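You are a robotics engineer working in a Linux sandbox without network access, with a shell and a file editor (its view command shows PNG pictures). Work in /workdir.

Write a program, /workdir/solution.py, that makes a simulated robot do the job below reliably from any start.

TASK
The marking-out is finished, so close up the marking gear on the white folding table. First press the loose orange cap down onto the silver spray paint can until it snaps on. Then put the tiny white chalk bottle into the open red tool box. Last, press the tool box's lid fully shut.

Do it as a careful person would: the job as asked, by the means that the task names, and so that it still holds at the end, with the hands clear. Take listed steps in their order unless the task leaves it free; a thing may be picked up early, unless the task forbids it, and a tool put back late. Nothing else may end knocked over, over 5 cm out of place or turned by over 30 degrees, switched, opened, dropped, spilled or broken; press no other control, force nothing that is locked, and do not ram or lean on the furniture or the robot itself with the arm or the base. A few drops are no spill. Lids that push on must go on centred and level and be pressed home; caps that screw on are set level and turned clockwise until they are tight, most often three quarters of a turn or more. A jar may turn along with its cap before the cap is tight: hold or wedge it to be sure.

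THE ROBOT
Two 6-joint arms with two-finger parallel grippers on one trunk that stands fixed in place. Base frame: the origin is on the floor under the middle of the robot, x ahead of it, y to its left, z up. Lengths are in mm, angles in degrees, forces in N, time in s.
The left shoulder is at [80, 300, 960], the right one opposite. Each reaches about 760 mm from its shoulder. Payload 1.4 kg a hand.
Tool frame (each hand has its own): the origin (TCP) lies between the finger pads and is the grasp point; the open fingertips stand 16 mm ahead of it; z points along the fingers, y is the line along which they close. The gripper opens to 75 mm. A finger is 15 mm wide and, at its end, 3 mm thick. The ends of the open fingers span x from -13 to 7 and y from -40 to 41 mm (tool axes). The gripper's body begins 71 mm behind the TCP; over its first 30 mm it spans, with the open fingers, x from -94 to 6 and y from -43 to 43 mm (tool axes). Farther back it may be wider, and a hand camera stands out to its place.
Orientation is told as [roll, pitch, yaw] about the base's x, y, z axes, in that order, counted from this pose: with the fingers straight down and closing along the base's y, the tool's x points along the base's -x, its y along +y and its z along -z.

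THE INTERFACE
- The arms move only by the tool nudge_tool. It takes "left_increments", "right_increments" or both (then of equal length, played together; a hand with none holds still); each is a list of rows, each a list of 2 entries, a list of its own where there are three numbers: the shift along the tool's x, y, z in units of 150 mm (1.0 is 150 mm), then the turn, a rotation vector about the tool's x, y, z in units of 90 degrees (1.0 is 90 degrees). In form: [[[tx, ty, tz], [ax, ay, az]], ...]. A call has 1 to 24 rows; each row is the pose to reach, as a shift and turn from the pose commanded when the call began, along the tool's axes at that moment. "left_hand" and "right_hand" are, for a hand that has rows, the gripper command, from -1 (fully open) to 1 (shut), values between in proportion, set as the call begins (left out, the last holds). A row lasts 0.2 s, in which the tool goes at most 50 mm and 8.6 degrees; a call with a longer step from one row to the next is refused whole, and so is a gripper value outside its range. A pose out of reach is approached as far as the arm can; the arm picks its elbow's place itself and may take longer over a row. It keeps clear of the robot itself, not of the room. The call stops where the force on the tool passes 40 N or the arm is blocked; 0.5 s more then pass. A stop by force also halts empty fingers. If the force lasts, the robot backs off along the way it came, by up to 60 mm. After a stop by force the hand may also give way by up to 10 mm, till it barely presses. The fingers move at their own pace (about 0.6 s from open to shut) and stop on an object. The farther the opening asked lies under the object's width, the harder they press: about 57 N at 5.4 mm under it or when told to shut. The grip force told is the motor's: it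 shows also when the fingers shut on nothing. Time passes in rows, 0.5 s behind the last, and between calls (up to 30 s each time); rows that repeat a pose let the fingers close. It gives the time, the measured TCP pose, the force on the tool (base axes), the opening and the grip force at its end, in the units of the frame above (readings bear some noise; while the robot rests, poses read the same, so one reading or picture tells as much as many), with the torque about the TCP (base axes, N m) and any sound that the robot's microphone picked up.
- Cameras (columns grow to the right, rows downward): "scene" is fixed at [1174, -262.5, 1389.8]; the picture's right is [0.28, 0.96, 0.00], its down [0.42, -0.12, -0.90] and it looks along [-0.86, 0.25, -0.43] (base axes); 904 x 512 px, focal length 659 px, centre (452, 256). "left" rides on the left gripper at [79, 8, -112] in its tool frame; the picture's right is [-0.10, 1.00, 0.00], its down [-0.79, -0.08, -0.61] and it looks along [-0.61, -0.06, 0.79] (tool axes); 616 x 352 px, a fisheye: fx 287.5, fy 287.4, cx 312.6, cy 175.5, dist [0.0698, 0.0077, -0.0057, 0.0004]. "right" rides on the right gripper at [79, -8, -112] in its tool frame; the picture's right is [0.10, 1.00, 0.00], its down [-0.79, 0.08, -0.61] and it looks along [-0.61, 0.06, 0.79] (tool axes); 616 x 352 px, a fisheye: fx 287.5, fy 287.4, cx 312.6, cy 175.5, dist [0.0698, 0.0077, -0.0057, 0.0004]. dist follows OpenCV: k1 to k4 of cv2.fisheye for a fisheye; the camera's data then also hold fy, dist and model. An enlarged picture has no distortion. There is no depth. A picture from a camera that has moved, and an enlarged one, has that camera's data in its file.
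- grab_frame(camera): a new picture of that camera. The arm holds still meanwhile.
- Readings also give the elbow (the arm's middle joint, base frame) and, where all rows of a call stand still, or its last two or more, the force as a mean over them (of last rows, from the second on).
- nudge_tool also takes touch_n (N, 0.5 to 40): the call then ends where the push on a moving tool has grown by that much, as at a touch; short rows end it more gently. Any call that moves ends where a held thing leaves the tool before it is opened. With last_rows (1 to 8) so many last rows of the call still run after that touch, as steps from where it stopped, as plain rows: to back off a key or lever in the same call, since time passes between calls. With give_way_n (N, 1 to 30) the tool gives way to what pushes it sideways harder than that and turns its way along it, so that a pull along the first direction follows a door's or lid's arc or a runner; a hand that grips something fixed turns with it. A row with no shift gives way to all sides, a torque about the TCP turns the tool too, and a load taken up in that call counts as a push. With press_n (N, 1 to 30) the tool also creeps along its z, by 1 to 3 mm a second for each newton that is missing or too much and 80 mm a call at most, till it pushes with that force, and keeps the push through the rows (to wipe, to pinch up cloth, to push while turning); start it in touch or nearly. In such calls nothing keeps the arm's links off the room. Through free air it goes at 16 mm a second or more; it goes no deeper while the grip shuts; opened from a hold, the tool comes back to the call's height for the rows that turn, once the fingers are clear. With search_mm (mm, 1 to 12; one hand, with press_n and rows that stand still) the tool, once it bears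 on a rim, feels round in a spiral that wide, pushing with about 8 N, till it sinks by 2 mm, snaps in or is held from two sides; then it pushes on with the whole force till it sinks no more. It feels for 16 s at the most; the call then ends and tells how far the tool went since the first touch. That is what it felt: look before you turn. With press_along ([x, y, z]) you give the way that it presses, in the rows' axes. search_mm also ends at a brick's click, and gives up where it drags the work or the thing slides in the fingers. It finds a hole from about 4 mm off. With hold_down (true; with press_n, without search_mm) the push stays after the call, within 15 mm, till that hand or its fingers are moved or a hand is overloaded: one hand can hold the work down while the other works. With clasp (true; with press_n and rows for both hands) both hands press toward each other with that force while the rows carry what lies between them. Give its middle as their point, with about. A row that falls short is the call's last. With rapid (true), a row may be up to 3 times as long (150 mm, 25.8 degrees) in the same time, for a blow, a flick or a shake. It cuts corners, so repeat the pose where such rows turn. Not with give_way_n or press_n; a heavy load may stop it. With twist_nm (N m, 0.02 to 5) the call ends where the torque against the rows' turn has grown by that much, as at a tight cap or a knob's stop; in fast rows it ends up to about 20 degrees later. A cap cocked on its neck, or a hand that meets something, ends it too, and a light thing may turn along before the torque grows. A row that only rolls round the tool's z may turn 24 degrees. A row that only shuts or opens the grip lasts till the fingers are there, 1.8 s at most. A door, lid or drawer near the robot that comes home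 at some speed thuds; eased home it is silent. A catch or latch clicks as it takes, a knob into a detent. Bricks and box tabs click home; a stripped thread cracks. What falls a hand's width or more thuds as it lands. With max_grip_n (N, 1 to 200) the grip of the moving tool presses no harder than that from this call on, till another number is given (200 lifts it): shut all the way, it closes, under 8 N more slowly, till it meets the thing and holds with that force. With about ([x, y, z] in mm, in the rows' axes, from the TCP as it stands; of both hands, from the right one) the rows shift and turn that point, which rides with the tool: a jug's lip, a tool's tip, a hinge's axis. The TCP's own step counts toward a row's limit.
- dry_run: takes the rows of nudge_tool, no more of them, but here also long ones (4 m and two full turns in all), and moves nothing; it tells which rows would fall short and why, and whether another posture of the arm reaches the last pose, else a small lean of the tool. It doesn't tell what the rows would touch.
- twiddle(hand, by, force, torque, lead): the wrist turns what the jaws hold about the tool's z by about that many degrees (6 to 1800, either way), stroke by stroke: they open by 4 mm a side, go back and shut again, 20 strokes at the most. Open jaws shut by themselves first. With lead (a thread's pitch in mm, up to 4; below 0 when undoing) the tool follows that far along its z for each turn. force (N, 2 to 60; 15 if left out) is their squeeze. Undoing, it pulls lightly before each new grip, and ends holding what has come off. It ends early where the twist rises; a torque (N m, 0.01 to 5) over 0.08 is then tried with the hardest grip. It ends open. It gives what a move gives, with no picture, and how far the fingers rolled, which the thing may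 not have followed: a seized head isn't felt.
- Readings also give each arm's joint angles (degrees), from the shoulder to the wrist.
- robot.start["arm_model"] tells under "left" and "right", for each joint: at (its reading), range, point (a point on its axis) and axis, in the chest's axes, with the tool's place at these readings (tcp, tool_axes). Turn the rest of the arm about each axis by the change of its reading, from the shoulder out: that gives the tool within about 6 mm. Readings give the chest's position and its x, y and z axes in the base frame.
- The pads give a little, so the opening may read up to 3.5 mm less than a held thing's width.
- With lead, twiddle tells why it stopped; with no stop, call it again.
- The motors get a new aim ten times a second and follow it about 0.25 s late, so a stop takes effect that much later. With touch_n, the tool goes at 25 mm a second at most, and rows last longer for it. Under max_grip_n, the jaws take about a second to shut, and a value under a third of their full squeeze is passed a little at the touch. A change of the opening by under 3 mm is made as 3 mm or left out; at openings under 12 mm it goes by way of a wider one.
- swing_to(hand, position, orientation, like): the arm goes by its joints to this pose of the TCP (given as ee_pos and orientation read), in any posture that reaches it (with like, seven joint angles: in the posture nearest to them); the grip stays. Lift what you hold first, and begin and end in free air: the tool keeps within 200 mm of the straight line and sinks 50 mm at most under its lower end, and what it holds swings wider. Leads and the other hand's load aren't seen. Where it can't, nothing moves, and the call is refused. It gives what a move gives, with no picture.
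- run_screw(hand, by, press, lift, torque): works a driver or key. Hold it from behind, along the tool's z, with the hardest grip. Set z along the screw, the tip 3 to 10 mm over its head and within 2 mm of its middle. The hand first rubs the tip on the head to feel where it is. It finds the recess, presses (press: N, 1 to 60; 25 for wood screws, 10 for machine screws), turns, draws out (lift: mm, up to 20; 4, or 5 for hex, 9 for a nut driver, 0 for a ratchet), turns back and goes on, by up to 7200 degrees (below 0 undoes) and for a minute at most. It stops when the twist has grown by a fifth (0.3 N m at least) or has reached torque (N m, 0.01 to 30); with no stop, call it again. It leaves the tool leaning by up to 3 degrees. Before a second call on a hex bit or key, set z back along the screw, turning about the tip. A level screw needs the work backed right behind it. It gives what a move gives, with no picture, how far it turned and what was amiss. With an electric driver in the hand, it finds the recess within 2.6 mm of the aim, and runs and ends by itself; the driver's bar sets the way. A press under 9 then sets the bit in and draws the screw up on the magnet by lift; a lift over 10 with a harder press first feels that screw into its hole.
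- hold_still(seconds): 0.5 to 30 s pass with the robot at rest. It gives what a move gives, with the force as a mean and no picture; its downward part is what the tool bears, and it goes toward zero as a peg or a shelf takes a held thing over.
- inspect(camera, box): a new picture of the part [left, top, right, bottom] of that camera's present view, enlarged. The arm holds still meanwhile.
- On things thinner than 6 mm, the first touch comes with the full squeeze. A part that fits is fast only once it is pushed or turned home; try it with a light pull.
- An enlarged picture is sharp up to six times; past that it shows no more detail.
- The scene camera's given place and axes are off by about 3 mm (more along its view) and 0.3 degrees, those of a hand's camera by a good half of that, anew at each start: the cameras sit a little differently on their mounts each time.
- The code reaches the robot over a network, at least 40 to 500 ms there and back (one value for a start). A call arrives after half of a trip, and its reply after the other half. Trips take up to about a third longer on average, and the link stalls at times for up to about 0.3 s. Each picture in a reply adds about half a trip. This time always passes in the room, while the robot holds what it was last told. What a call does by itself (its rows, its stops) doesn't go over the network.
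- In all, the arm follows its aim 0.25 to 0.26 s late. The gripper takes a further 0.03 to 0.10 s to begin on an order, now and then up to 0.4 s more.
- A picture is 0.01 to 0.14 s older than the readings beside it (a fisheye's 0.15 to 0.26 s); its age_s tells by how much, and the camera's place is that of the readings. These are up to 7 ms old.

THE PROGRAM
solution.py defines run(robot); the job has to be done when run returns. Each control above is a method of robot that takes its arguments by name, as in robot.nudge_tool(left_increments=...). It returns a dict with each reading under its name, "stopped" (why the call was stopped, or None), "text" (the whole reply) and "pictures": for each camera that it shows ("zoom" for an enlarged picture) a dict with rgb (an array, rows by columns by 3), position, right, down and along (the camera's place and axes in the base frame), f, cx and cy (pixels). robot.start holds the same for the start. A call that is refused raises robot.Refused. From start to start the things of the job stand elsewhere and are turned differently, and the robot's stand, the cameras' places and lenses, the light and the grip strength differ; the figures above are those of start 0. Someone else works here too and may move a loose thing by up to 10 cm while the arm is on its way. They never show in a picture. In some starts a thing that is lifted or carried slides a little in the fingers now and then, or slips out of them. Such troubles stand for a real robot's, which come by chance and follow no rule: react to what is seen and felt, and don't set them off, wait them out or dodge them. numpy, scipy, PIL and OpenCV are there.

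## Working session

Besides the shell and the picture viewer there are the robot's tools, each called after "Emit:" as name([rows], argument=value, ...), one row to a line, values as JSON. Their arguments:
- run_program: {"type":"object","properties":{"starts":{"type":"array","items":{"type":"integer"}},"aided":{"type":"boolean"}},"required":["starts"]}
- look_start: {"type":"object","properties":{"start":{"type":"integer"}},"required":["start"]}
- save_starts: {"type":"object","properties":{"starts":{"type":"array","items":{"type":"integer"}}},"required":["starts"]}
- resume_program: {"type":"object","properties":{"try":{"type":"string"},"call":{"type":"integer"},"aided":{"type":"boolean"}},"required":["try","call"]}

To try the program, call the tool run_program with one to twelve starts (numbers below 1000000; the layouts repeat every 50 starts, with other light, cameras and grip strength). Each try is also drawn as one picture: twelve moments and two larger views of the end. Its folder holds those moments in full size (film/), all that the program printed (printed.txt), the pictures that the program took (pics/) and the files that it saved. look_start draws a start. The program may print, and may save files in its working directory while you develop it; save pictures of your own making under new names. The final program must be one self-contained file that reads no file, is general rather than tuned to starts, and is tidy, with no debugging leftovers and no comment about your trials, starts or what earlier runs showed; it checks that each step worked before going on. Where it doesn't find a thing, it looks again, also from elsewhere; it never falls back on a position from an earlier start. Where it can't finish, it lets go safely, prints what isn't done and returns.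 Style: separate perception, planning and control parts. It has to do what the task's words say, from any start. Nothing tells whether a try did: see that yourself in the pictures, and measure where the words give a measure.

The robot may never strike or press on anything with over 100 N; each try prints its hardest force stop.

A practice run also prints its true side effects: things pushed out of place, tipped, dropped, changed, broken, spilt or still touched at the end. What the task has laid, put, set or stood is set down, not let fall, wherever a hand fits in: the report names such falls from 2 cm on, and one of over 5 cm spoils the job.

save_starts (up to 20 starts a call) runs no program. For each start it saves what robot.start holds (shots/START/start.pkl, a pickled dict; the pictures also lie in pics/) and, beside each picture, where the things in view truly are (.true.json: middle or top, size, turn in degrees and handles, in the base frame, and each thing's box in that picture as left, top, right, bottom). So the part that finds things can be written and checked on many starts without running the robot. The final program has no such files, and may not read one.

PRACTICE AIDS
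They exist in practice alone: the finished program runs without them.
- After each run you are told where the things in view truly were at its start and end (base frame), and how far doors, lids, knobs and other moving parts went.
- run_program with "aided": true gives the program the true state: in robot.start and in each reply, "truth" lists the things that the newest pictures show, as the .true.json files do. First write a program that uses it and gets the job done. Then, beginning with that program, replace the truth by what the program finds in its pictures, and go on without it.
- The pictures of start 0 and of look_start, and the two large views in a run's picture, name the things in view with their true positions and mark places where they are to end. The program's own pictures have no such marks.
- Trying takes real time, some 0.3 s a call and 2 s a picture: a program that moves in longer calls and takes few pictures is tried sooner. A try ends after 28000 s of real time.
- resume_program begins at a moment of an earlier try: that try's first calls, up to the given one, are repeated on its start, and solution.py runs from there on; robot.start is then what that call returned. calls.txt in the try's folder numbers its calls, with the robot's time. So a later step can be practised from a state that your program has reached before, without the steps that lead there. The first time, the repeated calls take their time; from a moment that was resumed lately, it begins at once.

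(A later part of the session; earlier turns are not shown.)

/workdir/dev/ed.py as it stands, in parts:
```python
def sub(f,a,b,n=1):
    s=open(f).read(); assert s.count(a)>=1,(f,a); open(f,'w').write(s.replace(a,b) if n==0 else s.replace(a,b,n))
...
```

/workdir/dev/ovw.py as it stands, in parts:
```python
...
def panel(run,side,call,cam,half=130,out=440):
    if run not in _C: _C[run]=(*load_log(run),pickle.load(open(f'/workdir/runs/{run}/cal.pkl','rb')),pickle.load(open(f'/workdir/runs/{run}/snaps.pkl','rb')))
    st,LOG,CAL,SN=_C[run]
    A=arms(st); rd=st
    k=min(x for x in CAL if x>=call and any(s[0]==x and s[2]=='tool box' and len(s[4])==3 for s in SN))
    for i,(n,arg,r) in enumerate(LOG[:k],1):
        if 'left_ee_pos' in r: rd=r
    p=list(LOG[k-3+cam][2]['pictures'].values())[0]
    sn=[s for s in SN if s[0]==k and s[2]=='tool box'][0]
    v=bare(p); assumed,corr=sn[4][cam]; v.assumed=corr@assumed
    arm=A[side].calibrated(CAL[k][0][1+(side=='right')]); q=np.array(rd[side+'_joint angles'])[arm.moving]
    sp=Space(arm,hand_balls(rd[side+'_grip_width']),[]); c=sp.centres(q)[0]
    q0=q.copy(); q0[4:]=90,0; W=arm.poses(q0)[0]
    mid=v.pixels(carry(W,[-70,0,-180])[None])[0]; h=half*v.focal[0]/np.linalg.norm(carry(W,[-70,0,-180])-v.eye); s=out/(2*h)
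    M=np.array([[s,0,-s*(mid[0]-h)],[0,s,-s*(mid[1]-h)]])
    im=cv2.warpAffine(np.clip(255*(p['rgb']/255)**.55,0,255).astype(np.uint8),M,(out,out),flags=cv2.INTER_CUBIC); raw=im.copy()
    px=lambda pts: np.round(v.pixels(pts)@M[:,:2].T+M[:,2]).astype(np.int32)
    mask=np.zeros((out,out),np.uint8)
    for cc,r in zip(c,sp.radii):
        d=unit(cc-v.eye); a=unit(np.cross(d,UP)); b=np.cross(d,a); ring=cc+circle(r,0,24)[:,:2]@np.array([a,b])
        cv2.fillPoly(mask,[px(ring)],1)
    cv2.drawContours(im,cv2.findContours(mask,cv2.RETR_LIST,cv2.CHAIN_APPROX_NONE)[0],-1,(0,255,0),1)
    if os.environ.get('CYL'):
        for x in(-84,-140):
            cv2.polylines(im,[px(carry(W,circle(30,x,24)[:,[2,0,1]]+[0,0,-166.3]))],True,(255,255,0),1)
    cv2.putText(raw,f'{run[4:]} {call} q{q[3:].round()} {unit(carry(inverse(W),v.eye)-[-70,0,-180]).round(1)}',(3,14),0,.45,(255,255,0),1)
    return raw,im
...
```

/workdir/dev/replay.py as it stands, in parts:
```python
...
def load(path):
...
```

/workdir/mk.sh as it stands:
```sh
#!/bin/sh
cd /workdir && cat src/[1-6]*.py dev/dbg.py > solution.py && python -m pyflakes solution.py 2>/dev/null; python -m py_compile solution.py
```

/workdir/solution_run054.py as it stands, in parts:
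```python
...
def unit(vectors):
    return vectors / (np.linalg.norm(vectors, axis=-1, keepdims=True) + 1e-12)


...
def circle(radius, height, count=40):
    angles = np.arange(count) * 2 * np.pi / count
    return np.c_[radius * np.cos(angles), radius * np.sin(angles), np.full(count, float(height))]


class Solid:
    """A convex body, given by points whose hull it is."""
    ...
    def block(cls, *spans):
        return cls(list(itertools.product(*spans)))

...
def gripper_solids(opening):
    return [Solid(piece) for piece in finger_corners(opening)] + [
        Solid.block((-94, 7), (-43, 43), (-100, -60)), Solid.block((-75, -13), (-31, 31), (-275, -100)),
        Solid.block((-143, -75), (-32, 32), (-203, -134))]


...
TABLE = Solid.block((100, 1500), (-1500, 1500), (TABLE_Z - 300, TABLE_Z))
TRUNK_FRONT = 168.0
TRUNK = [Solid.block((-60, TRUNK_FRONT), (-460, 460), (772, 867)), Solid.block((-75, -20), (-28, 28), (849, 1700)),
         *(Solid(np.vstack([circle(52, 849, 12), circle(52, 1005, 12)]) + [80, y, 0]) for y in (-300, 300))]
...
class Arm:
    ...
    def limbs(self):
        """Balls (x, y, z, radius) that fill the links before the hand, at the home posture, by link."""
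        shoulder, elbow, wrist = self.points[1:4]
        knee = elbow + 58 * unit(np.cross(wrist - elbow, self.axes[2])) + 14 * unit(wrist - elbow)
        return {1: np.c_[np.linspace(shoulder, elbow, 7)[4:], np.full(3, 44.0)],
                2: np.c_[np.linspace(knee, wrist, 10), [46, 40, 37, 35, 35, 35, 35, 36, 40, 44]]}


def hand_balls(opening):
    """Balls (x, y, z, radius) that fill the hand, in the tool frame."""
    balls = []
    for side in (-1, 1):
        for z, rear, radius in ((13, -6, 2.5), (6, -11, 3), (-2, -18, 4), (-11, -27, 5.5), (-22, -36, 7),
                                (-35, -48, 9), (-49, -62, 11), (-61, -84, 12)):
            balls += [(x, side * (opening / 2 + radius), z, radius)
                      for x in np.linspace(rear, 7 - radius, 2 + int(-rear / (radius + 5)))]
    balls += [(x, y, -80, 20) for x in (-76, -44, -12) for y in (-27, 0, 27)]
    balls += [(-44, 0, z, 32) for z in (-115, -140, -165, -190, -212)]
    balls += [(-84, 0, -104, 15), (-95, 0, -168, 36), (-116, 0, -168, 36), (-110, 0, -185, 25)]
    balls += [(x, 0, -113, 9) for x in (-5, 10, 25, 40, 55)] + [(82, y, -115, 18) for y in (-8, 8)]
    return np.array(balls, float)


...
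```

```bash
cd /workdir; cat src/50_control.py src/60_job.py
```

```text
# =============================================================================================
# Control
# =============================================================================================

class Trouble(Exception):
    """A step did not go as planned."""


class Link:
    """The robot, with its latest readings and all the sounds heard so far."""

    def __init__(self, robot):
        self.robot, self.readings, self.sounds = robot, robot.start, ""

    def call(self, name, **arguments):
        try:
            reply = getattr(self.robot, name)(**arguments)
        except self.robot.Refused as refusal:
            raise Trouble(f"{name} was refused: {refusal}") from None
        if "left_ee_pos" in reply:
            self.readings = reply
        self.sounds += str(reply.get("heard") or "")
        return reply

    def picture(self, camera):
        return self.call("grab_frame", camera=camera)["pictures"][camera]


class Hand:
    """One arm. Its poses are true ones: the readings corrected by what its camera has shown of their errors."""

    STILL = [[0, 0, 0], [0, 0, 0]]
    MOST_ROWS = 24

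    def __init__(self, link, side):
        start = link.robot.start
        self.link, self.side = link, side
        self.stated_arm = Arm(start["arm_model"][side], frame(start["chest position"], np.array(start["chest axes"]).T))
        self.calibration = Calibration([1.0, 1.0, 1.0, 2.5, 2.0, 4.0, 8, 8, 8], [0.2, 0.2, 0.2, 0.5, 0.5, 0.7, 1, 1, 1])
        self.command = self.stated_pose
        self.grasp = self.grip = None
        self.load, self.shunned = 0.0, []
        self.first_pose, self.last_posture = self.pose, self.posture
        self.first_view = self.view(start["pictures"][side])

    def reading(self, name):
        return self.link.readings[f"{self.side}_{name}"]

    @property
    def arm(self):
        return self.stated_arm.calibrated(self.calibration.errors)

    @property
    def misplacement(self):
        """The motion from the stated to the true tool pose."""
        return self.arm.poses(self.posture)[0] @ inverse(self.stated_arm.poses(self.posture)[0])

    def commands(self, poses, force, lever=(0, 0, 0)):
        """What to command for true poses at which the hand pushes with a force at a point of the tool frame."""
        poses = np.asarray(poses)
        postures = self.arm.solve(poses)[0]
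        strained = postures + self.arm.give(postures, poses[:, :3, :3] @ lever + poses[:, :3, 3], force)
        return self.stated_arm.poses(strained) @ inverse(self.arm.poses(postures)) @ poses

    @property
    def stated_pose(self):
        angles = Rotation.from_euler("xyz", self.reading("orientation"), degrees=True)
        return frame(self.reading("ee_pos"), angles.as_matrix() @ FINGERS_DOWN)

    @property
    def pose(self):
        return self.misplacement @ self.stated_pose

    @property
    def posture(self):
        return np.array(self.reading("joint angles"))[self.stated_arm.moving]

    @property
    def opening(self):
        return self.reading("grip_width")

    def trouble(self, what, pose=None):
        """A trouble to raise. Later plans keep away from the pose at which it came."""
        self.shunned.append(self.pose if pose is None else pose)
        return Trouble(f"the {self.side} hand {what}")

    def view(self, picture=None, balls=np.zeros((0, 4))):
        """A view from the hand's camera, whose place is the less sure the more the joints have turned meanwhile."""
        picture = picture or self.link.picture(self.side)
        self.calibration.loosen(min(np.abs(self.posture - self.last_posture).max() / 10, 4))
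        pose, self.last_posture = self.pose, self.posture
        return View(picture, self.calibration, self.misplacement, pose[:3, 3], self.arm.modes(self.posture),
                    [(pose, solid) for solid in gripper_solids(self.opening)], balls)

    def nudge(self, rows, **options):
        return self.link.call("nudge_tool", **{f"{self.side}_increments": rows}, **options)

    def steer(self, commands, step):
        """Lead the commanded pose through poses at step mm a row. Raises Trouble if the arm stops early."""
        way = [self.command, *commands]
        spans = np.array([apart(one, other) for one, other in zip(way, way[1:])])
        ends = np.r_[0, np.cumsum(np.maximum(spans[:, 0] / step, spans[:, 1] / min(7.0, step / 2)) + 1e-6)]
        count = int(np.ceil(ends[-1]))
        places = np.interp(np.arange(1, count + 1) * ends[-1] / count, ends, np.arange(len(way))) - 1e-9
        targets = np.array([between(way[int(p)], way[int(p) + 1], p % 1) for p in places])
        for first in range(0, count, self.MOST_ROWS):
            batch = targets[first:first + self.MOST_ROWS]
            rows = [[(s[:3, 3] / 150).tolist(), (rotation_vector(s[:3, :3]) / 90).tolist()]
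                    for s in inverse(self.command) @ batch]
            lead = inverse(self.stated_pose) @ self.command
            reply = self.nudge(rows)
            if reply["stopped"]:
                self.command = self.stated_pose
                raise self.trouble(f"was stopped: {reply['stopped']}")
            if "out of reach" in reply["text"]:
                # The command ends where the hand is; if the hand bears a load, it stays as far ahead as it was.
                self.command = self.stated_pose @ (lead if np.linalg.norm(lead[:3, 3]) > 18 else np.eye(4))
                raise self.trouble("cannot reach its aim")
            self.command = batch[-1]

    def follow(self, poses, step=30.0):
        self.steer(self.commands(poses, self.load * UP), step)

    def settle(self, target, within=1.0, tries=4):
        """Work off what the joints' friction leaves between the hand and its target."""
        for _ in range(tries):
            across, upright = np.split(np.abs(target[:3, 3] - self.pose[:3, 3]), [2])
            if max(np.linalg.norm(across), upright[0] / 2, apart(self.pose, target)[1] / 1.5) < within:
                return
            if apart(self.command, self.commands([self.pose], self.load * UP)[0])[0] > 42:
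                self.follow([self.pose], 15.0)
                raise self.trouble("is held up by something")
            self.steer([self.command @ between(np.eye(4), inverse(self.pose) @ target, 0.8)], 15.0)

    def go(self, target, step=8.0):
        self.follow([target], step)
        self.settle(target)

    def press(self, pose, lever, sound, least, most):
        """Push straight down at a point of the tool frame, ever harder, up to the most force.

        The push ends once the sound has come and the least force is reached, or if the arm stops, or sinks with
        nothing under it. Returns whether the sound was heard.
        """
        aim = pose.copy()
        with contextlib.suppress(Trouble):
            for force in np.arange(2.0, most + 1, 3.0):
                self.steer(self.commands([aim], -force * UP, lever), 12.0)
                aim[:2, 3] += 0.7 * (pose[:2, 3] - self.pose[:2, 3])
                DBG("press", force, self.pose[:3, 3] - pose[:3, 3], self.link.sounds)
                if (sound in self.link.sounds and force >= least) or self.pose[2, 3] < pose[2, 3] - 9:
                    break
        self.follow([raised(pose, self.pose[2, 3] - pose[2, 3])], 8.0)
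        return sound in self.link.sounds

    def set_opening(self, opening, force=200):
        command = float(np.clip(1 - 2 * opening / FULL_OPENING, -1, 1))
        self.nudge([self.STILL], max_grip_n=force, **{f"{self.side}_hand": command})


# =============================================================================================
# The job
# =============================================================================================

class Job:
    """The three steps. Each may be begun again after a trouble, from whatever state the things are in."""

    ATTEMPTS = 6

    def __init__(self, robot):
        self.link, self.scene = Link(robot), Scene()
        self.hands = [Hand(self.link, side) for side in ("left", "right")]
        self.planners = {hand: Planner(self.scene, hand, self.other(hand)) for hand in self.hands}
        self.fixed = Calibration([3, 3, 3, 0.3, 0.3, 0.3], [0.3, 0.3, 0.3, 0.03, 0.03, 0.03])
        self.lid_touched = False

    def other(self, hand):
        return self.hands[1 - self.hands.index(hand)]

    @property
    def carrier(self):
        return next((hand for hand in self.hands if hand.grasp is not None), None)

    # ---- Looking ----

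    def hand_view(self, hand, picture=None):
        other = self.other(hand)
        return hand.view(picture, arm_balls(other, other.posture))

    def fixed_view(self, picture=None):
        """A view from the fixed camera, enlarged to the part of the table that matters."""
        balls = np.vstack([arm_balls(hand, hand.posture) for hand in self.hands])
        if picture is None:
            box = working_window(self.fixed_view(self.link.robot.start["pictures"]["scene"]), self.scene)
            picture = self.link.call("inspect", camera="scene", box=box)["pictures"]["zoom"]
        place, (shift, turn) = np.array(picture["position"]), np.split(self.fixed.errors, 2)
        motion = frame(shift) @ turned_about(place, turn)
        return View(picture, self.fixed, motion, place + shift, np.eye(6), balls=balls)

    def all_views(self):
        hand = self.carrier
        if hand is not None:
            self.check_hold(hand)
            self.scene.held.put(hand.pose @ hand.grasp)
        return [self.fixed_view(), *(self.hand_view(hand) for hand in self.hands)]

    def learn(self, views):
        """Correct the hands' poses, and the grasp of a held thing, from views that have been aligned."""
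        scene, hand = self.scene, self.carrier
        if hand is not None:
            own = views[1 + self.hands.index(hand)]
            scene.held.put(own.correction() @ hand.pose @ hand.grasp)
            if scene.measure_held(own, views):
                hand.grasp = holding(hand.grasp, np.eye(4), inverse(own.correction() @ hand.pose) @ scene.held.pose)
        for view in views:
            if agreement(view, scene.standing(), scene.carried()) > 0.3:
                view.calibration.learn(view)

    def observe(self, play):
        """Take views with all cameras and bring the scene up to date. Returns them, and the things that moved."""
        views = self.all_views()
        if self.lid_touched:
            self.scene.measure_lid(views)
        return views, self.scene.update(views, play)

    def look(self):
        """Correct all that is known, and make sure that the things are where they were."""
        views, moved = self.observe(2.0)
        self.learn(views)
        if moved:
            raise Trouble(f"the {moved[0].name} is not where it was")

    def survey(self, *needed):
        """Look over the table from ever new places until the box, the can and the needed things are found."""
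        scene = self.scene
        points, weights = search_points(scene)
        for _ in range(4):
            for hand in self.hands:
                self.rise(hand)
            for hand in self.hands:
                pose, sight = self.planners[hand].lookout(points, weights)
                if pose is not None:
                    self.travel(hand, pose)
                weights = weights * (1 - 0.85 * sight)
            views, _ = self.observe(6.0)
            for thing in scene.things:
                if thing in scene.lost:
                    scene.seek(thing, views)
            scene.orient_cap(views)
            self.learn(views)
            missing = scene.lost.intersection([scene.box, scene.can, *needed])
            if not missing:
                return
        raise Trouble("not found: " + ", ".join(thing.name for thing in missing))

    def need(self, thing):
        if self.scene.lost.intersection([self.scene.box, self.scene.can, thing]):
            self.survey(thing)

    def find_box(self):
        """Find the box before the arms go anywhere. For another look the hands only draw back a little."""
        scene, pictures = self.scene, self.link.robot.start["pictures"]
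        for _ in range(4):
            views = [self.fixed_view(pictures["scene"]),
                     *(self.hand_view(hand, pictures[hand.side]) for hand in self.hands)]
            scene.seek_box(views)
            if scene.box not in scene.lost:
                self.learn(views)
                return
            for hand in self.hands:
                hand.follow([backed(hand.pose, 30)], 10.0)
            pictures = {camera: self.link.picture(camera) for camera in ("scene", "left", "right")}
        raise Trouble("not found: tool box")

    # ---- Moving ----

    def travel(self, hand, goal):
        way = self.planners[hand].way(goal)
        if way is None:
            raise hand.trouble("has no free way", goal)
        roomy, narrow = way
        hand.follow(roomy)
        if len(narrow):
            hand.settle(roomy[-1], 2.0, 1)
            self.look()
            hand.follow(narrow, 12.0)
        hand.settle(goal, 2.0, 1)

    def rise(self, hand):
        pose = self.planners[hand].rise()
        if pose is not None and apart(pose, hand.pose)[0] > 10:
            hand.follow([pose], 20.0)

    def park(self, hand):
        pose = self.planners[hand].parking()
        if apart(pose, hand.pose)[0] > 25:
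            self.travel(hand, pose)

    def best_hand(self, *plans):
        """The hand whose planner gives the plan of most merit, and the rest of that plan; None if neither can.

        Further kinds of plan are tried only as long as none has been good.
        """
        most, best = HOPELESS, None
        for plan in plans:
            for hand, planner in self.planners.items() if most < GOOD else ():
                merit, *rest = plan(planner)
                DBG("plan", hand.side, [round(float(merit), 1)], rest)
                if merit > most:
                    most, best = merit, (hand, *rest)
        return best

    # ---- Handling ----

    def check_hold(self, hand):
        """Make sure that the hand has its thing. Else let go of whatever tip of it the fingers have caught."""
        thing = self.scene.held
        if hand.opening < thing.least_hold:
            thing.put(hand.pose @ hand.grasp).rest_on(TABLE_Z)
            self.scene.held, hand.grasp, hand.load = None, None, 0.0
            self.scene.lose(thing)
            if hand.opening > 3:
                hand.set_opening(hand.grip.opening)
            raise Trouble(f"the {thing.name} is not in the fingers")

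    def pick_up(self, thing, goals):
        """Take a thing in a way that lets it be lowered onto one of the goals. Returns whether there is one."""
        plan = self.best_hand(*(functools.partial(Planner.transfer, thing=thing, grip=grip, goals=goals)
                                for grip in grips_for(thing)))
        if plan is None:
            return False
        hand, grip, pose = plan
        relative = inverse(thing.pose) @ pose
        self.park(self.other(hand))
        hand.set_opening(grip.opening)
        self.travel(hand, backed(pose, 70))
        for distance in (35, 0):
            self.look()
            hand.go(backed(thing.pose @ relative, distance))
        hand.set_opening(0, grip.force)
        self.scene.take(thing)
        hand.grasp, hand.grip, hand.load = inverse(hand.pose) @ thing.pose, grip, thing.weight
        self.check_hold(hand)
        hand.follow([self.planners[hand].lift()], 8.0)
        self.look()
        return True

    def bring(self, support, goals):
        """Bring the held thing to just above one of the goals, which go with the support if it is seen to be off.

        Returns the tool pose that has it on the goal, or None if the hand cannot get it there as it is held.
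        """
        hand = self.carrier
        merit, pose, goal = self.planners[hand].place(self.scene.held, hand.grip, hand.grasp, goals)
        DBG("place", round(merit, 1), goal)
        if merit <= HOPELESS:
            return None
        relative = inverse(support.pose) @ goal
        self.park(self.other(hand))
        self.travel(hand, raised(pose, goals.hover))
        self.look()
        return self.lower(hand, pose, support, relative, goals.hover)

    def lower(self, hand, pose, support, relative, hover):
        """Come down from the hover height with the held thing true over its place on the support."""
        for height in (hover / 2, 6.0):
            pose = holding(pose, hand.grasp, support.pose @ relative)
            hand.go(raised(pose, height), 6.0)
            self.look()
        return holding(pose, hand.grasp, support.pose @ relative)

    def release(self, hand):
        """Open the fingers and draw them back from a thing that rests on something."""
        self.check_hold(hand)
        self.scene.held.put(hand.pose @ hand.grasp)
        self.scene.held = hand.grasp = None
        hand.set_opening(hand.grip.opening)
        hand.follow([retreated(hand.pose, hand.grip)], 10.0)

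    def set_down(self, goals):
        """Set the held thing down on one of the goals, on the table or in the box. Returns whether there is a way."""
        hand, thing = self.carrier, self.scene.held
        pose = self.bring(self.scene.box, goals)
        if pose is None:
            return False
        hand.load = 0.0
        hand.follow([raised(pose, -3.0)], 3.0)
        resting = pose @ hand.grasp
        self.release(hand)
        thing.put(resting).rest_on(goals.floor)
        self.look()
        return True

    def put_back(self):
        """Set the held thing down on the table where it can be taken anew."""
        scene, thing = self.scene, self.scene.held
        if thing is scene.can or not self.set_down(table_spots(scene, thing)):
            self.set_down(former_spot(scene))

    def set_aside(self):
        """Put the held thing back, and begin the step again."""
        name = self.scene.held.name
        self.put_back()
        raise Trouble(f"the {name} could not be brought to its place as it was held")

    def move(self, thing, goals):
        """Take a thing, unless it is held, and set it down on one of the goals. Returns whether there is a way."""
        taken = thing is self.scene.held or self.pick_up(thing, goals)
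        if taken and not self.set_down(goals):
            self.set_aside()
        return taken

    def press_on(self, thing, points, sound, least):
        """Press with the shut fingertips on one of the points of a thing. Returns whether the sound was heard."""
        plan = self.best_hand(lambda planner: planner.press(points, [thing]))
        if plan is None:
            raise Trouble(f"there is no way to press on the {thing.name}")
        hand, pose = plan
        relative = inverse(thing.pose) @ pose
        self.park(self.other(hand))
        hand.set_opening(0, 20)
        self.travel(hand, raised(pose, 35))
        self.look()
        pose = thing.pose @ relative
        hand.go(raised(pose, 6))
        heard = hand.press(pose, FINGERTIP, sound, least, 32)
        hand.follow([raised(pose, 35)], 10.0)
        return heard

    # ---- The steps ----

    def fetch_cap(self):
        """Take the cap so that it can go on the can. If need be, first stand them up or move them into the open."""
        scene = self.scene
        order = can, cap = scene.can, scene.cap
        for _ in range(5):
            ready = can.upright and scene.held is not can and capping_room(scene, can) > CAPPING_ROOM
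            if ready and cap.upright and self.pick_up(cap, Goals(seat(can), CAP_HOVER)):
                return
            for thing in [can] if scene.held is can or not can.upright else order if cap.upright else [cap]:
                if self.move(thing, can_spots(scene) if thing is can else table_spots(scene, cap)):
                    order = (cap, can) if thing is can else (can, cap)
                    break
            else:
                break
            self.survey(cap)
        raise Trouble("there is no way to bring the cap onto the can")

    def seat_cap(self):
        """Centre the held cap over the can and press it down. If it does not snap, leave it seated there."""
        scene, hand = self.scene, self.carrier
        roomy = capping_room(scene, scene.can) > CAPPING_ROOM - 3  # a new measurement may differ that much
        pose = self.bring(scene.can, Goals(seat(scene.can), CAP_HOVER)) if roomy else None
        if pose is None:
            self.set_aside()
        hand.settle(raised(pose, 5.0), 0.7, 10)
        if not hand.press(pose, (0, 0, 0), "snap", 0, 26):
            hand.go(self.lower(hand, pose, scene.can, inverse(scene.can.pose) @ seat(scene.can), CAP_HOVER))
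        self.release(hand)

    @property
    def cap_snapped(self):
        return self.link.sounds.rfind("snap") > self.link.sounds.rfind("pop")

    def cap_can(self):
        """Press the cap on: with the fingertips if it already sits on the can, else, or failing that, in a grip."""
        scene = self.scene
        if not self.cap_snapped:
            self.need(scene.cap)
            if scene.held is not scene.cap and sits_true(scene.cap, scene.can):
                self.press_on(scene.cap, [scene.cap.foot + CAP_HEIGHT * UP], "snap", 0)
        if not self.cap_snapped:
            if scene.held is not scene.cap:
                self.fetch_cap()
            self.seat_cap()
        if not self.cap_snapped:
            raise Trouble("the cap did not snap on")
        if scene.cap in scene.things:
            scene.join_cap_and_can()
        self.look()

    @property
    def bottle_stowed(self):
        return self.scene.held is not self.scene.bottle and self.scene.box.contains(self.scene.bottle)

    def fetch_bottle(self):
        """Take the bottle so that it can go into the box. If need be, first move it to a roomier place."""
        scene, bottle = self.scene, self.scene.bottle
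        if not self.pick_up(bottle, BoxFloor(scene, bottle, MOST_FALLS[0])):
            self.move(bottle, table_spots(scene, bottle))
            if not any(self.pick_up(bottle, BoxFloor(scene, bottle, most_fall)) for most_fall in MOST_FALLS):
                raise Trouble("there is no way to bring the bottle into the box")

    def stow_bottle(self):
        scene, bottle = self.scene, self.scene.bottle
        try:
            self.need(bottle)
        except Trouble:
            if not self.bottle_stowed:
                raise
            print("The bottle left the fingers over the box and is nowhere in sight: it is taken to lie behind a wall.")
        if not self.bottle_stowed:
            if scene.held is not bottle:
                self.fetch_bottle()
            if not any(self.set_down(BoxFloor(scene, bottle, most_fall)) for most_fall in MOST_FALLS):
                self.set_aside()
        if not self.bottle_stowed:
            raise Trouble("the bottle is not in the box")
        scene.forget(bottle)

    def draw_lid(self, hand, poses):
        """Lead the gripped lid through poses. Near their end it may as well slide out and lean on a finger."""
        try:
            hand.follow(poses, 6.0)
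        except Trouble:
            self.observe(2.0)
            if not (20 < self.scene.box.angle < 65 and apart(hand.pose, poses[-1])[0] < 30):
                raise

    def lower_lid(self):
        box = self.scene.box
        plan = self.best_hand(Planner.pinch_lid, Planner.take_handle)
        if plan is None:
            raise Trouble("there is no way to take hold of the lid")
        hand, plan = plan
        into_box = inverse(box.pose)
        self.park(self.other(hand))
        hand.set_opening(plan.opening)
        self.travel(hand, backed(plan.start, 50))
        self.look()
        self.lid_touched = True
        try:
            hand.go(box.pose @ into_box @ plan.start)
            hand.set_opening(0, plan.force)
            if hand.opening < 2:
                raise hand.trouble("missed the lid")
            for leg in plan.legs[:-1]:
                hand.follow(box.pose @ into_box @ leg, 5.0)
                self.observe(2.0)
            self.draw_lid(hand, box.pose @ into_box @ plan.legs[-1])
            hand.set_opening(plan.release)
            hand.follow(box.pose @ into_box @ plan.loose, 6.0)
        except Trouble:
            hand.set_opening(plan.opening)
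            hand.follow([backed(hand.pose, 50)], 6.0)
            raise
        box.angle = 0.0
        self.rise(hand)

    def shut_lid(self):
        scene = self.scene
        if scene.box.angle > 20:
            self.lower_lid()
            self.look()
            if scene.box.angle > 20:
                raise Trouble("the lid is still open")
        caught = self.press_on(scene.box, lid_spots(scene.box), "click", 14)
        self.look()
        if scene.box.angle > (4 if caught else 1.5):
            raise Trouble("the lid is not fully shut")

    def return_can(self):
        """If the can had to be taken far from its place to be capped, put it back."""
        scene, can = self.scene, self.scene.can
        away = scene.held is can or np.linalg.norm(can.foot - scene.home(can)) > 44
        if away and not self.move(can, home_spots(scene, can)):
            raise Trouble("there is no way to bring the can back")

    def persist(self, step):
        """Do a step; after a trouble look at everything again and go on from there."""
        for attempt in range(self.ATTEMPTS):
            try:
                if attempt:
                    self.survey()
                return step()
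            except Trouble as trouble:
                print(f"{step.__name__}: {trouble}")
                self.take_stock()
        raise Trouble("it went wrong too often")

    def take_stock(self):
        """After a trouble: note what has left the fingers, let go of a cap that is fast on the can, and look."""
        with contextlib.suppress(Trouble):
            if self.carrier is not None:
                self.check_hold(self.carrier)
            if self.scene.held is self.scene.cap and self.cap_snapped:
                self.release(self.carrier)
        with contextlib.suppress(Trouble):
            self.look()

    def clear_away(self):
        """Set down what is still held, and take both hands away from the things."""
        self.scene.forget(*self.scene.lost - {self.scene.box})
        for _ in range(3):
            with contextlib.suppress(Trouble):
                if self.scene.held is not None:
                    self.put_back()
        for hand in self.hands:
            with contextlib.suppress(Trouble):
                self.rise(hand)
                self.park(hand)


def run(robot):
    job = Job(robot)
    steps = [("press the cap onto the can", job.cap_can),
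             ("put the chalk bottle into the tool box", job.stow_bottle),
             ("press the lid shut", job.shut_lid),
             ("leave the can in its place", job.return_can)]
    try:
        job.find_box()
        while steps:
            job.persist(steps[0][1])
            steps.pop(0)
    except Exception as error:  # whatever ends the job, the hands must still let go safely
        print(f"Stopped: {error}. Not done: {'; '.join(step[0] for step in steps)}.")
    job.clear_away()
```

```bash
cd /workdir; cat dev/dbg.py; python - <<'E'
import sys; sys.path.insert(0,'/workdir')
from devlib import *
for run in ('055_start43','055_start92','052_start402','053_start517'):
    CAL=pickle.load(open(f'/workdir/runs/{run}/cal.pkl','rb')); SN=pickle.load(open(f'/workdir/runs/{run}/snaps.pkl','rb'))
    print(run,[(k,[len(x) for x in CAL[k]]) for k in CAL])
E
```

```text
import pickle as _pickle, time as _time
np.set_printoptions(precision=1,suppress=True,linewidth=200)
LOG=[];TRUTH={};_F=open('debug.txt','w');_T0=_time.time();SNAPS=[];CAL={}
NAMES={'cap':'marking paint cap','can':'marking paint can','bottle':'chalk bottle','tool box':'tool box'}
def _w(*a): print(f"[{len(LOG)} {_time.process_time():.0f}s]",*a,file=_F,flush=True)
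_call=Link.call
def _logged(self,name,**a):
    r=_call(self,name,**a)
    for t in r.get('truth',[]) or []: TRUTH[t['name']]=t
    LOG.append((name,{k:(v if 'increments' not in k else [len(v),v[-1]]) for k,v in a.items()},dict(r)))
    if r.get('heard') or r.get('stopped'): _w('EVENT',r.get('heard'),r.get('stopped'))
    for k in('left_hand','right_hand'):
        if k in a: _w('grip',k,round(a[k],2),r[k[:-4]+'grip_width'],r[k[:-4]+'finger_force'],r[k[:-4]+'ee_pos'])
    return r
Link.call=_logged
def DBG(tag,*a):
    if tag in('box','found','check','held','joint'):
        thing,found,views,scene=a
        if found is None: return _w(tag,thing.name,None)
        t=TRUTH.get(NAMES[thing.name]);mid=found.middle if thing.name!='tool box' else found.foot+[0,0,61]
        if isinstance(thing,CappedCan): mid=found.foot+[0,0,102.5]
        ev=[evidence(v,found,scene.standing()+scene.carried() if tag!='held' else ()) for v in views]
        _w(tag,thing.name,found.state,'err',mid-t['centre'] if t else '',' '.join(f"{e/max(s,.01):.2f}({s:.1f})" for e,s in ev),*([f'{apart(v.correction()@frame(v.pivot),frame(v.pivot))[0]:.0f}/{apart(v.correction(),np.eye(4))[1]:.1f}'+('!' if v.doubt is v.calibration.first_doubt else '') for v in views] if thing.name=='tool box' else []))
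        if tag=='joint' and thing.name=='cap' and t and 'marking paint can' in TRUTH: _w('   relative err',(mid-t['centre'])-(scene.can.middle-TRUTH['marking paint can']['centre']),'true off',np.array(t['centre'])-TRUTH['marking paint can']['centre'])
        SNAPS.append((len(LOG),tag,thing.name,found.state.copy(),[(v.assumed,v.correction()) for v in views])); CAL[len(LOG)]=([v.state.copy() for v in views],[type(t).__name__ for t in scene.things])
    elif tag=='plan':
        def f(x):
            if isinstance(x,np.ndarray): return f"{x[:3,3]} z{x[:3,2].round(2).tolist()}"
            if isinstance(x,LidPlan): return f(x.start)+f(x.legs[-1][-1])+f(x.loose[-1])
            return x
        _w(tag,a[0],a[1],*map(f,a[2]))
    else: _w(tag,*a)
_print=print
_run=run
def run(robot):
    for t in robot.start.get('truth',[]): TRUTH[t['name']]=t
    try: _run(robot)
    finally: _pickle.dump((dict(robot.start),LOG),open('log.pkl','wb'));_pickle.dump(SNAPS,open('snaps.pkl','wb'));_pickle.dump(CAL,open('cal.pkl','wb'));_w('end')
055_start43 [(0, [3, 4]), (9, [3, 4]), (16, [3, 4]), (21, [3, 4]), (29, [3, 4]), (34, [3, 4]), (40, [3, 4]), (44, [3, 4]), (50, [3, 4]), (57, [3, 4]), (65, [3, 4]), (73, [3, 4]), (80, [3, 4]), (85, [3, 4]), (91, [3, 4]), (96, [3, 4]), (108, [3, 3]), (116, [3, 3]), (121, [3, 3]), (128, [3, 3]), (137, [3, 3]), (144, [3, 3]), (154, [3, 3]), (160, [3, 3]), (165, [1, 3]), (171, [1, 3]), (179, [1, 3]), (185, [3, 3]), (192, [3, 2]), (203, [3, 2]), (208, [3, 2]), (216, [3, 2]), (224, [3, 2]), (236, [3, 2]), (244, [3, 2]), (249, [3, 2]), (258, [3, 2]), (263, [3, 2]), (270, [3, 2]), (276, [3, 2]), (282, [3, 2])]
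055_start92 [(0, [3, 4]), (5, [3, 4]), (12, [3, 4]), (17, [3, 4]), (24, [3, 4]), (28, [3, 4]), (36, [3, 4]), (42, [3, 4]), (48, [3, 4]), (55, [3, 4]), (62, [3, 4]), (67, [3, 4]), (74, [3, 4]), (78, [3, 4]), (84, [3, 4]), (91, [3, 4]), (96, [3, 4]), (104, [3, 4]), (109, [3, 4]), (129, [3, 3]), (138, [3, 3]), (143, [3, 3]), (151, [3, 3]), (158, [3, 3]), (164, [3, 3]), (168, [1, 3]), (173, [1, 3]), (181, [1, 3]), (187, [3, 3]), (196, [3, 2]), (208, [3, 2]), (213, [3, 2]), (228, [3, 2])]
052_start402 [(0, [3, 4]), (8, [3, 4]), (16, [3, 4]), (22, [3, 4]), (29, [3, 4]), (34, [3, 4]), (42, [3, 4]), (46, [3, 4]), (52, [3, 4]), (58, [3, 4]), (65, [3, 4]), (70, [3, 4]), (77, [3, 4]), (82, [3, 4]), (88, [3, 4]), (94, [3, 4]), (108, [3, 3]), (116, [3, 3]), (121, [3, 3]), (126, [3, 3]), (133, [3, 3]), (139, [3, 3]), (144, [3, 3]), (151, [3, 3]), (159, [3, 3]), (167, [3, 3]), (172, [1, 3]), (177, [1, 3]), (182, [1, 3]), (188, [3, 3]), (195, [3, 2]), (209, [3, 2]), (215, [3, 2]), (229, [3, 2]), (235, [3, 2]), (241, [3, 2]), (249, [3, 2]), (254, [3, 2]), (261, [3, 2]), (269, [3, 2]), (275, [3, 2])]
053_start517 [(0, [3, 4]), (9, [3, 4]), (17, [3, 4]), (25, [3, 4]), (32, [3, 4]), (37, [3, 4]), (42, [3, 4]), (47, [3, 4]), (68, [3, 3]), (74, [3, 3]), (82, [3, 3]), (89, [3, 3]), (93, [1, 3]), (101, [1, 3]), (107, [1, 3]), (113, [3, 3]), (119, [3, 2]), (127, [3, 2]), (135, [3, 2]), (140, [3, 2]), (153, [3, 2])]
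```

```bash
cd /workdir; python - <<'E'
s=open('dev/ovw.py').read()
s=s.replace("x>=call and any(","x>=call and len(CAL[x][0])==3 and any(")
open('dev/ovw.py','w').write(s)
E
CYL=1 python dev/ovw.py 055_start43:right:114:1 055_start92:left:187:0 055_start49:left:75:0 052_start402:left:188:0 053_start517:right:80:0 053_start525:right:72:0 053_start539:left:153:0 055_start93:left:85:0 2>&1 | tail -5; python -c "
from PIL import Image; print(Image.open('/tmp/x.png').size)"
```

```text
(1760, 1760)
```

View /tmp/x.png

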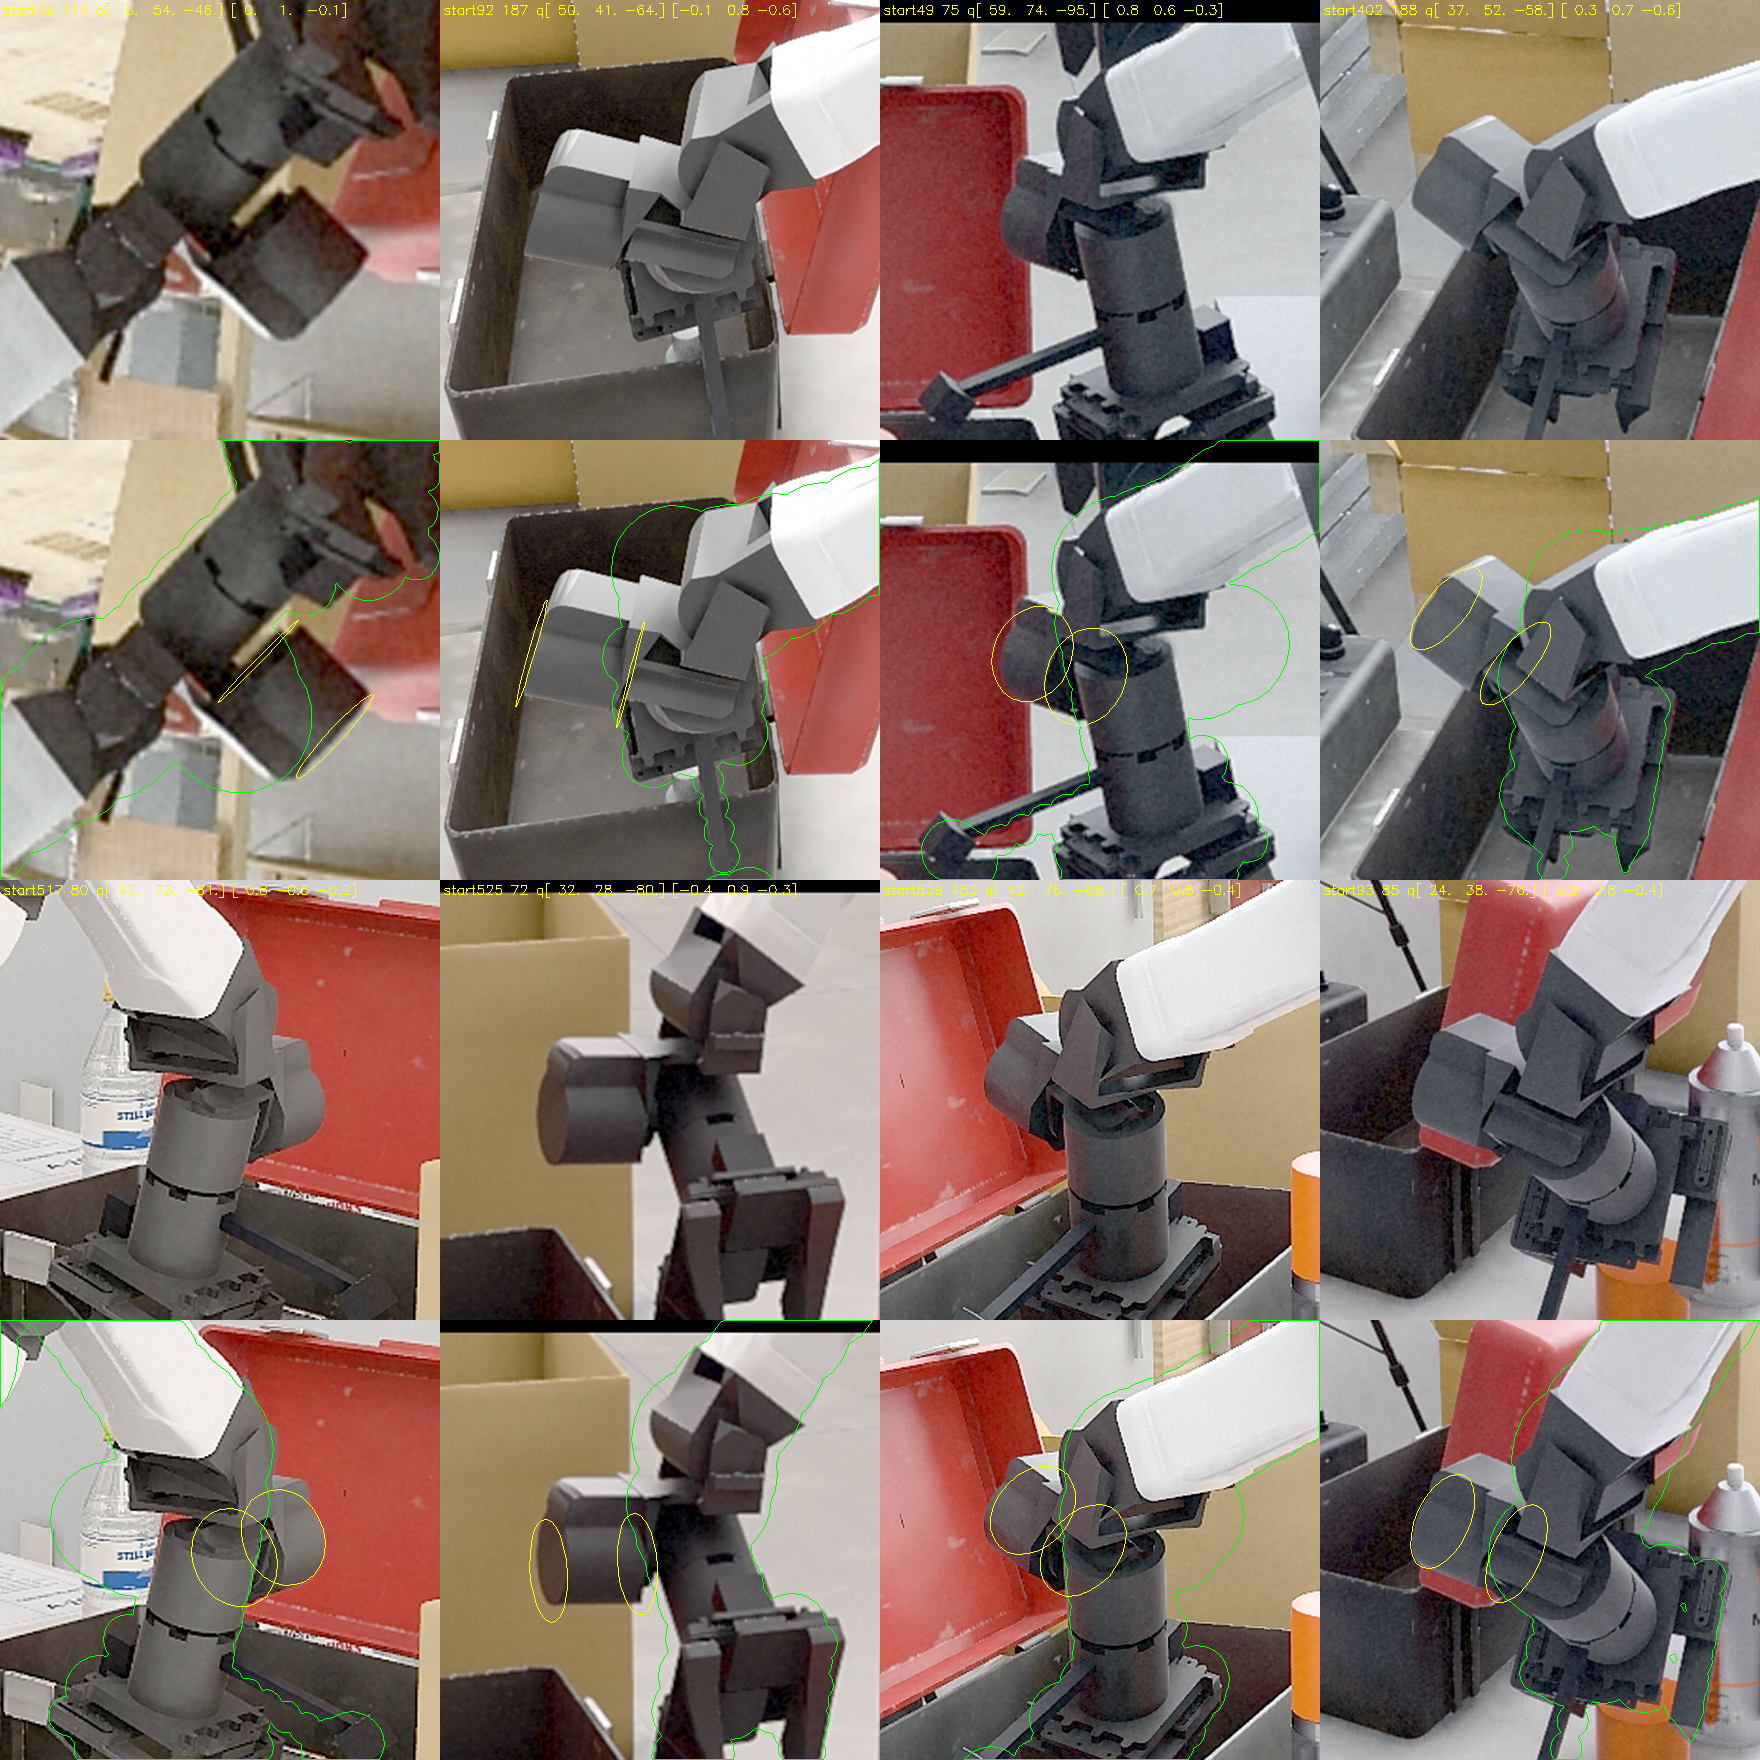

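```bash
cd /workdir; grep -n "gripper_solids\|hand_balls\|limbs" src/*.py | cut -c1-170; cat dev/ed.py; cat dev/kin.py; ls shots | sort -n | tr '\n' ' '; nproc
```

```text
src/20_shapes.py:244:def gripper_solids(opening):
src/40_planning.py:105:    def limbs(self):
src/40_planning.py:113:def hand_balls(opening):
src/40_planning.py:144:    space = Space(hand.arm, hand_balls(hand.opening), [])
src/40_planning.py:153:        self.parts = {**arm.limbs(), 5: np.c_[carry(arm.tool, hand[:, :3]), hand[:, 3]]}
src/40_planning.py:339:        self.by_readings = Space(hand.stated_arm, hand_balls(0), [(np.eye(4), solid) for solid in TRUNK])
src/40_planning.py:354:        balls = hand_balls(self.hand.opening if opening is None else opening)
src/50_control.py:93:                    [(pose, solid) for solid in gripper_solids(self.opening)], balls)
def sub(f,a,b,n=1):
    s=open(f).read(); assert s.count(a)>=1,(f,a); open(f,'w').write(s.replace(a,b) if n==0 else s.replace(a,b,n))
G='/workdir/src/10_geometry.py';S='/workdir/src/20_shapes.py';P='/workdir/src/30_perception.py';J='/workdir/src/60_job.py';C='/workdir/src/50_control.py';L='/workdir/src/40_planning.py'
"""Kinematic dry run of the whole job with true things (no pictures)."""
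import sys; sys.path.insert(0,'/workdir')
import devlib
from devlib import *
class Fake:
    class Refused(Exception): pass
    def __init__(s,st):
        s.start=st; s.r={k:v for k,v in st.items() if k!='pictures'}; s.A=arms(st); s.job=None; s.rows=0
        for h in s.A:
            q=np.array(st[h+'_joint angles'])[s.A[h].moving]; s.set(h,q)
        s.start=dict(st,**s.r)
    def set(s,h,q):
        P=s.A[h].poses(q)[0]; j=np.zeros(7); j[s.A[h].moving]=q
        s.r.update({h+'_joint angles':j,h+'_ee_pos':P[:3,3],h+'_orientation':Rotation.from_matrix(P[:3,:3]@FINGERS_DOWN).as_euler('xyz',degrees=True)})
    def nudge_tool(s,**a):
        h='left' if 'left_increments' in a else 'right'; hand=s.job.hands[h=='right']; text=''
        A=copy.copy(s.A[h]); A.limits=A.limits+[-6.5,6.5]
        q=np.array(s.r[h+'_joint angles'])[A.moving]
        for t,r in a[h+'_increments']:
            q,ok=A.solve(hand.command@frame(np.array(t)*150,rotation(np.array(r)*90)),q); q=q[0]; s.rows+=1
            if ok[0]>0: text='out of reach'; break
        if hand.load: q=q-A.give(q,A.poses(q)[:,:3,3],hand.load*UP)[0]
        s.set(h,q)
        if h+'_hand' in a:
            w=(1-a[h+'_hand'])*37.5
            if w==0: w={40:66,15:33,2.5:5,8.0:17}.get(a['max_grip_n'],0)
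            s.r[h+'_grip_width']=w
        return dict(s.r,stopped=None,text=text)
class KJob(Job):
    def look(s,*a): 
        if s.carrier: s.scene.held.put(s.carrier.pose@s.carrier.grasp)
        if s.carrier and s.jitter and s.scene.held not in s.jit:
            s.jit.add(s.scene.held); s.carrier.grasp=s.carrier.grasp@frame(s.rng.normal(0,1.5,3),rotation(s.rng.normal(0,2,3)))
    def observe(s,play):
        for t in s.scene.things:
            if t in s.scene.lost: t.state=s.T[t.name].state.copy()
        s.scene.lost=set(); return [],[]
    def learn(s,v): pass
    def find_box(s): s.scene.box.state=s.T['tool box'].state.copy(); s.scene.lost.discard(s.scene.box)
    def travel(s,hand,goal):
        t=time.process_time(); r=s.link.robot.rows
        try: Job.travel(s,hand,goal)
        finally: s.times.append((round(time.process_time()-t,1),s.link.robot.rows-r,hand.side[0],goal[:3,3].round().astype(int).tolist()))
def press(self,pose,lever,sound,least,most):
    self.follow([pose]); self.link.sounds+=sound; return True
Hand.press=press
def one(n,jitter=True,change=None,verbose=False):
    st,T=load_start(n%50); rb=Fake(st); job=KJob(rb); rb.job=job; job.T=T; job.times=[]; job.jitter=jitter; job.jit=set(); job.rng=np.random.default_rng(n)
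    if change: change(T,job.rng)
    plans=[]
    devlib.DBG=lambda tag,*a: plans.append(f"{a[0][0]}{max(a[1]):.0f}"+(f"/h{a[2][0].height}" if isinstance(a[2][0],Grip) else '')) if tag=='plan' else plans.append(f"P{a[0]:.0f}"+('' if a[1] is None else f"(z{a[1][2,3]-740:.0f},t{np.degrees(np.arccos(min(a[1][2,2],1))):.0f})")) if tag=='place' else None
    t=time.process_time(); out=[]
    devlib.print=lambda *a: out.append(' '.join(a))
    devlib.Job=lambda r: job
    try: devlib.run(rb)
    finally: devlib.Job=Job
    print(n,f"{time.process_time()-t:.0f}s rows {rb.rows}",' '.join(plans)[:330],[x for x in job.times if x[0]>3 or verbose],*dict.fromkeys(out),flush=True)
    return job
if __name__=='__main__':
    for n in map(int,sys.argv[1:]): one(n)
0 1 2 3 4 5 6 7 8 9 10 11 12 13 14 15 16 17 18 19 20 21 22 23 24 25 26 27 28 29 2
```

```bash
cd /workdir; cp -r src src_v12b 2>/dev/null; python - <<'E'
import sys; sys.path.insert(0,'dev')
from ed import *
sub(S,'''        Solid.block((-94, 7), (-43, 43), (-100, -60)), Solid.block((-75, -13), (-31, 31), (-275, -100)),
        Solid.block((-143, -75), (-32, 32), (-203, -134))]''','''        Solid.block((-94, 7), (-43, 43), (-100, -60)), Solid.block((-75, -13), (-31, 31), (-200, -100))]''')
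sub(L,'''        shoulder, elbow, wrist = self.points[1:4]
        knee = elbow + 58 * unit(np.cross(wrist - elbow, self.axes[2])) + 14 * unit(wrist - elbow)
        return {1: np.c_[np.linspace(shoulder, elbow, 7)[4:], np.full(3, 44.0)],
                2: np.c_[np.linspace(knee, wrist, 10), [46, 40, 37, 35, 35, 35, 35, 36, 40, 44]]}
''','''        shoulder, elbow, wrist, motor = self.points[1:5]
        knee = elbow + 58 * unit(np.cross(wrist - elbow, self.axes[2])) + 14 * unit(wrist - elbow)
        outward = unit(self.axes[4] * (self.axes[4] @ (motor - wrist)))
        across = unit(np.cross(outward, wrist - motor))
        casing = motor + WRIST_MOTOR[:, :3] @ [np.cross(across, outward), across, outward]
        return {1: np.c_[np.linspace(shoulder, elbow, 7)[4:], np.full(3, 44.0)],
                2: np.c_[np.linspace(knee, wrist, 10), [46, 40, 37, 35, 35, 35, 35, 36, 40, 44]],
                3: np.c_[casing, WRIST_MOTOR[:, 3]]}
''')
sub(L,'''    balls += [(-44, 0, z, 32) for z in (-115, -140, -165, -190, -212)]
    balls += [(-84, 0, -104, 15), (-95, 0, -168, 36), (-116, 0, -168, 36), (-110, 0, -185, 25)]
''','''    balls += [(-44, 0, z, 32) for z in (-115, -135, -155, -175)] + [(-84, 0, -104, 15)]
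''')
sub(L,'''TRUNK_FRONT = 168.0
''','''# Balls that fill the motor which stands out from the wrist: toward the forearm, across, outward, and the radius.
WRIST_MOTOR = np.array([(0, 0, 5, 31), (0, 0, 25, 31), *((*point, 13) for point in circle(20, 46, 8)),
                        *((27, side, outward, 16) for side in (-11, 11) for outward in (0, 21, 42))])
TRUNK_FRONT = 168.0
''')
E
./mk.sh; cp solution.py solution_dev.py; cp solution_run054.py solution.py; head -20 devlib.py
```

```text
import glob,pickle,json,os,sys
_src=''.join(open(f).read() for f in sorted(glob.glob('/workdir/'+os.environ.get('SRC','src')+'/[1-6]*.py')))
exec(compile(_src,'src','exec'),globals())
np.set_printoptions(precision=1,suppress=True,linewidth=170)
def tool_of(o,h): return frame(o[h+'_ee_pos'],Rotation.from_euler('xyz',o[h+'_orientation'],degrees=True).as_matrix()@FINGERS_DOWN)
def true_things(T):
    out={}
    for n,C in (('marking paint cap',Cap),('marking paint can',Can),('chalk bottle',Bottle)):
        if n in T: out[C.name]=C(*T[n]['centre'][:2])
    if 'tool box' in T:
        t=T['tool box'];out['tool box']=ToolBox(*t['centre'][:2],t['yaw']+90)
    return out
def load_start(s):
    d=pickle.load(open(f'/workdir/shots/{s}/start.pkl','rb'));T={}
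    for c in ('scene','left','right'):
        for t in json.load(open(f'/workdir/shots/{s}/pics/000_{c}.true.json'))['things']: T.setdefault(t['name'],t)
    return d,true_things(T)
def draw(view,things,k=1.5,others=(),gamma=.8,text=''):
    im=cv2.resize(np.clip(255*(view.image/255)**gamma,0,255).astype(np.uint8),None,fx=k,fy=k,interpolation=cv2.INTER_CUBIC)
    for t in things:
```

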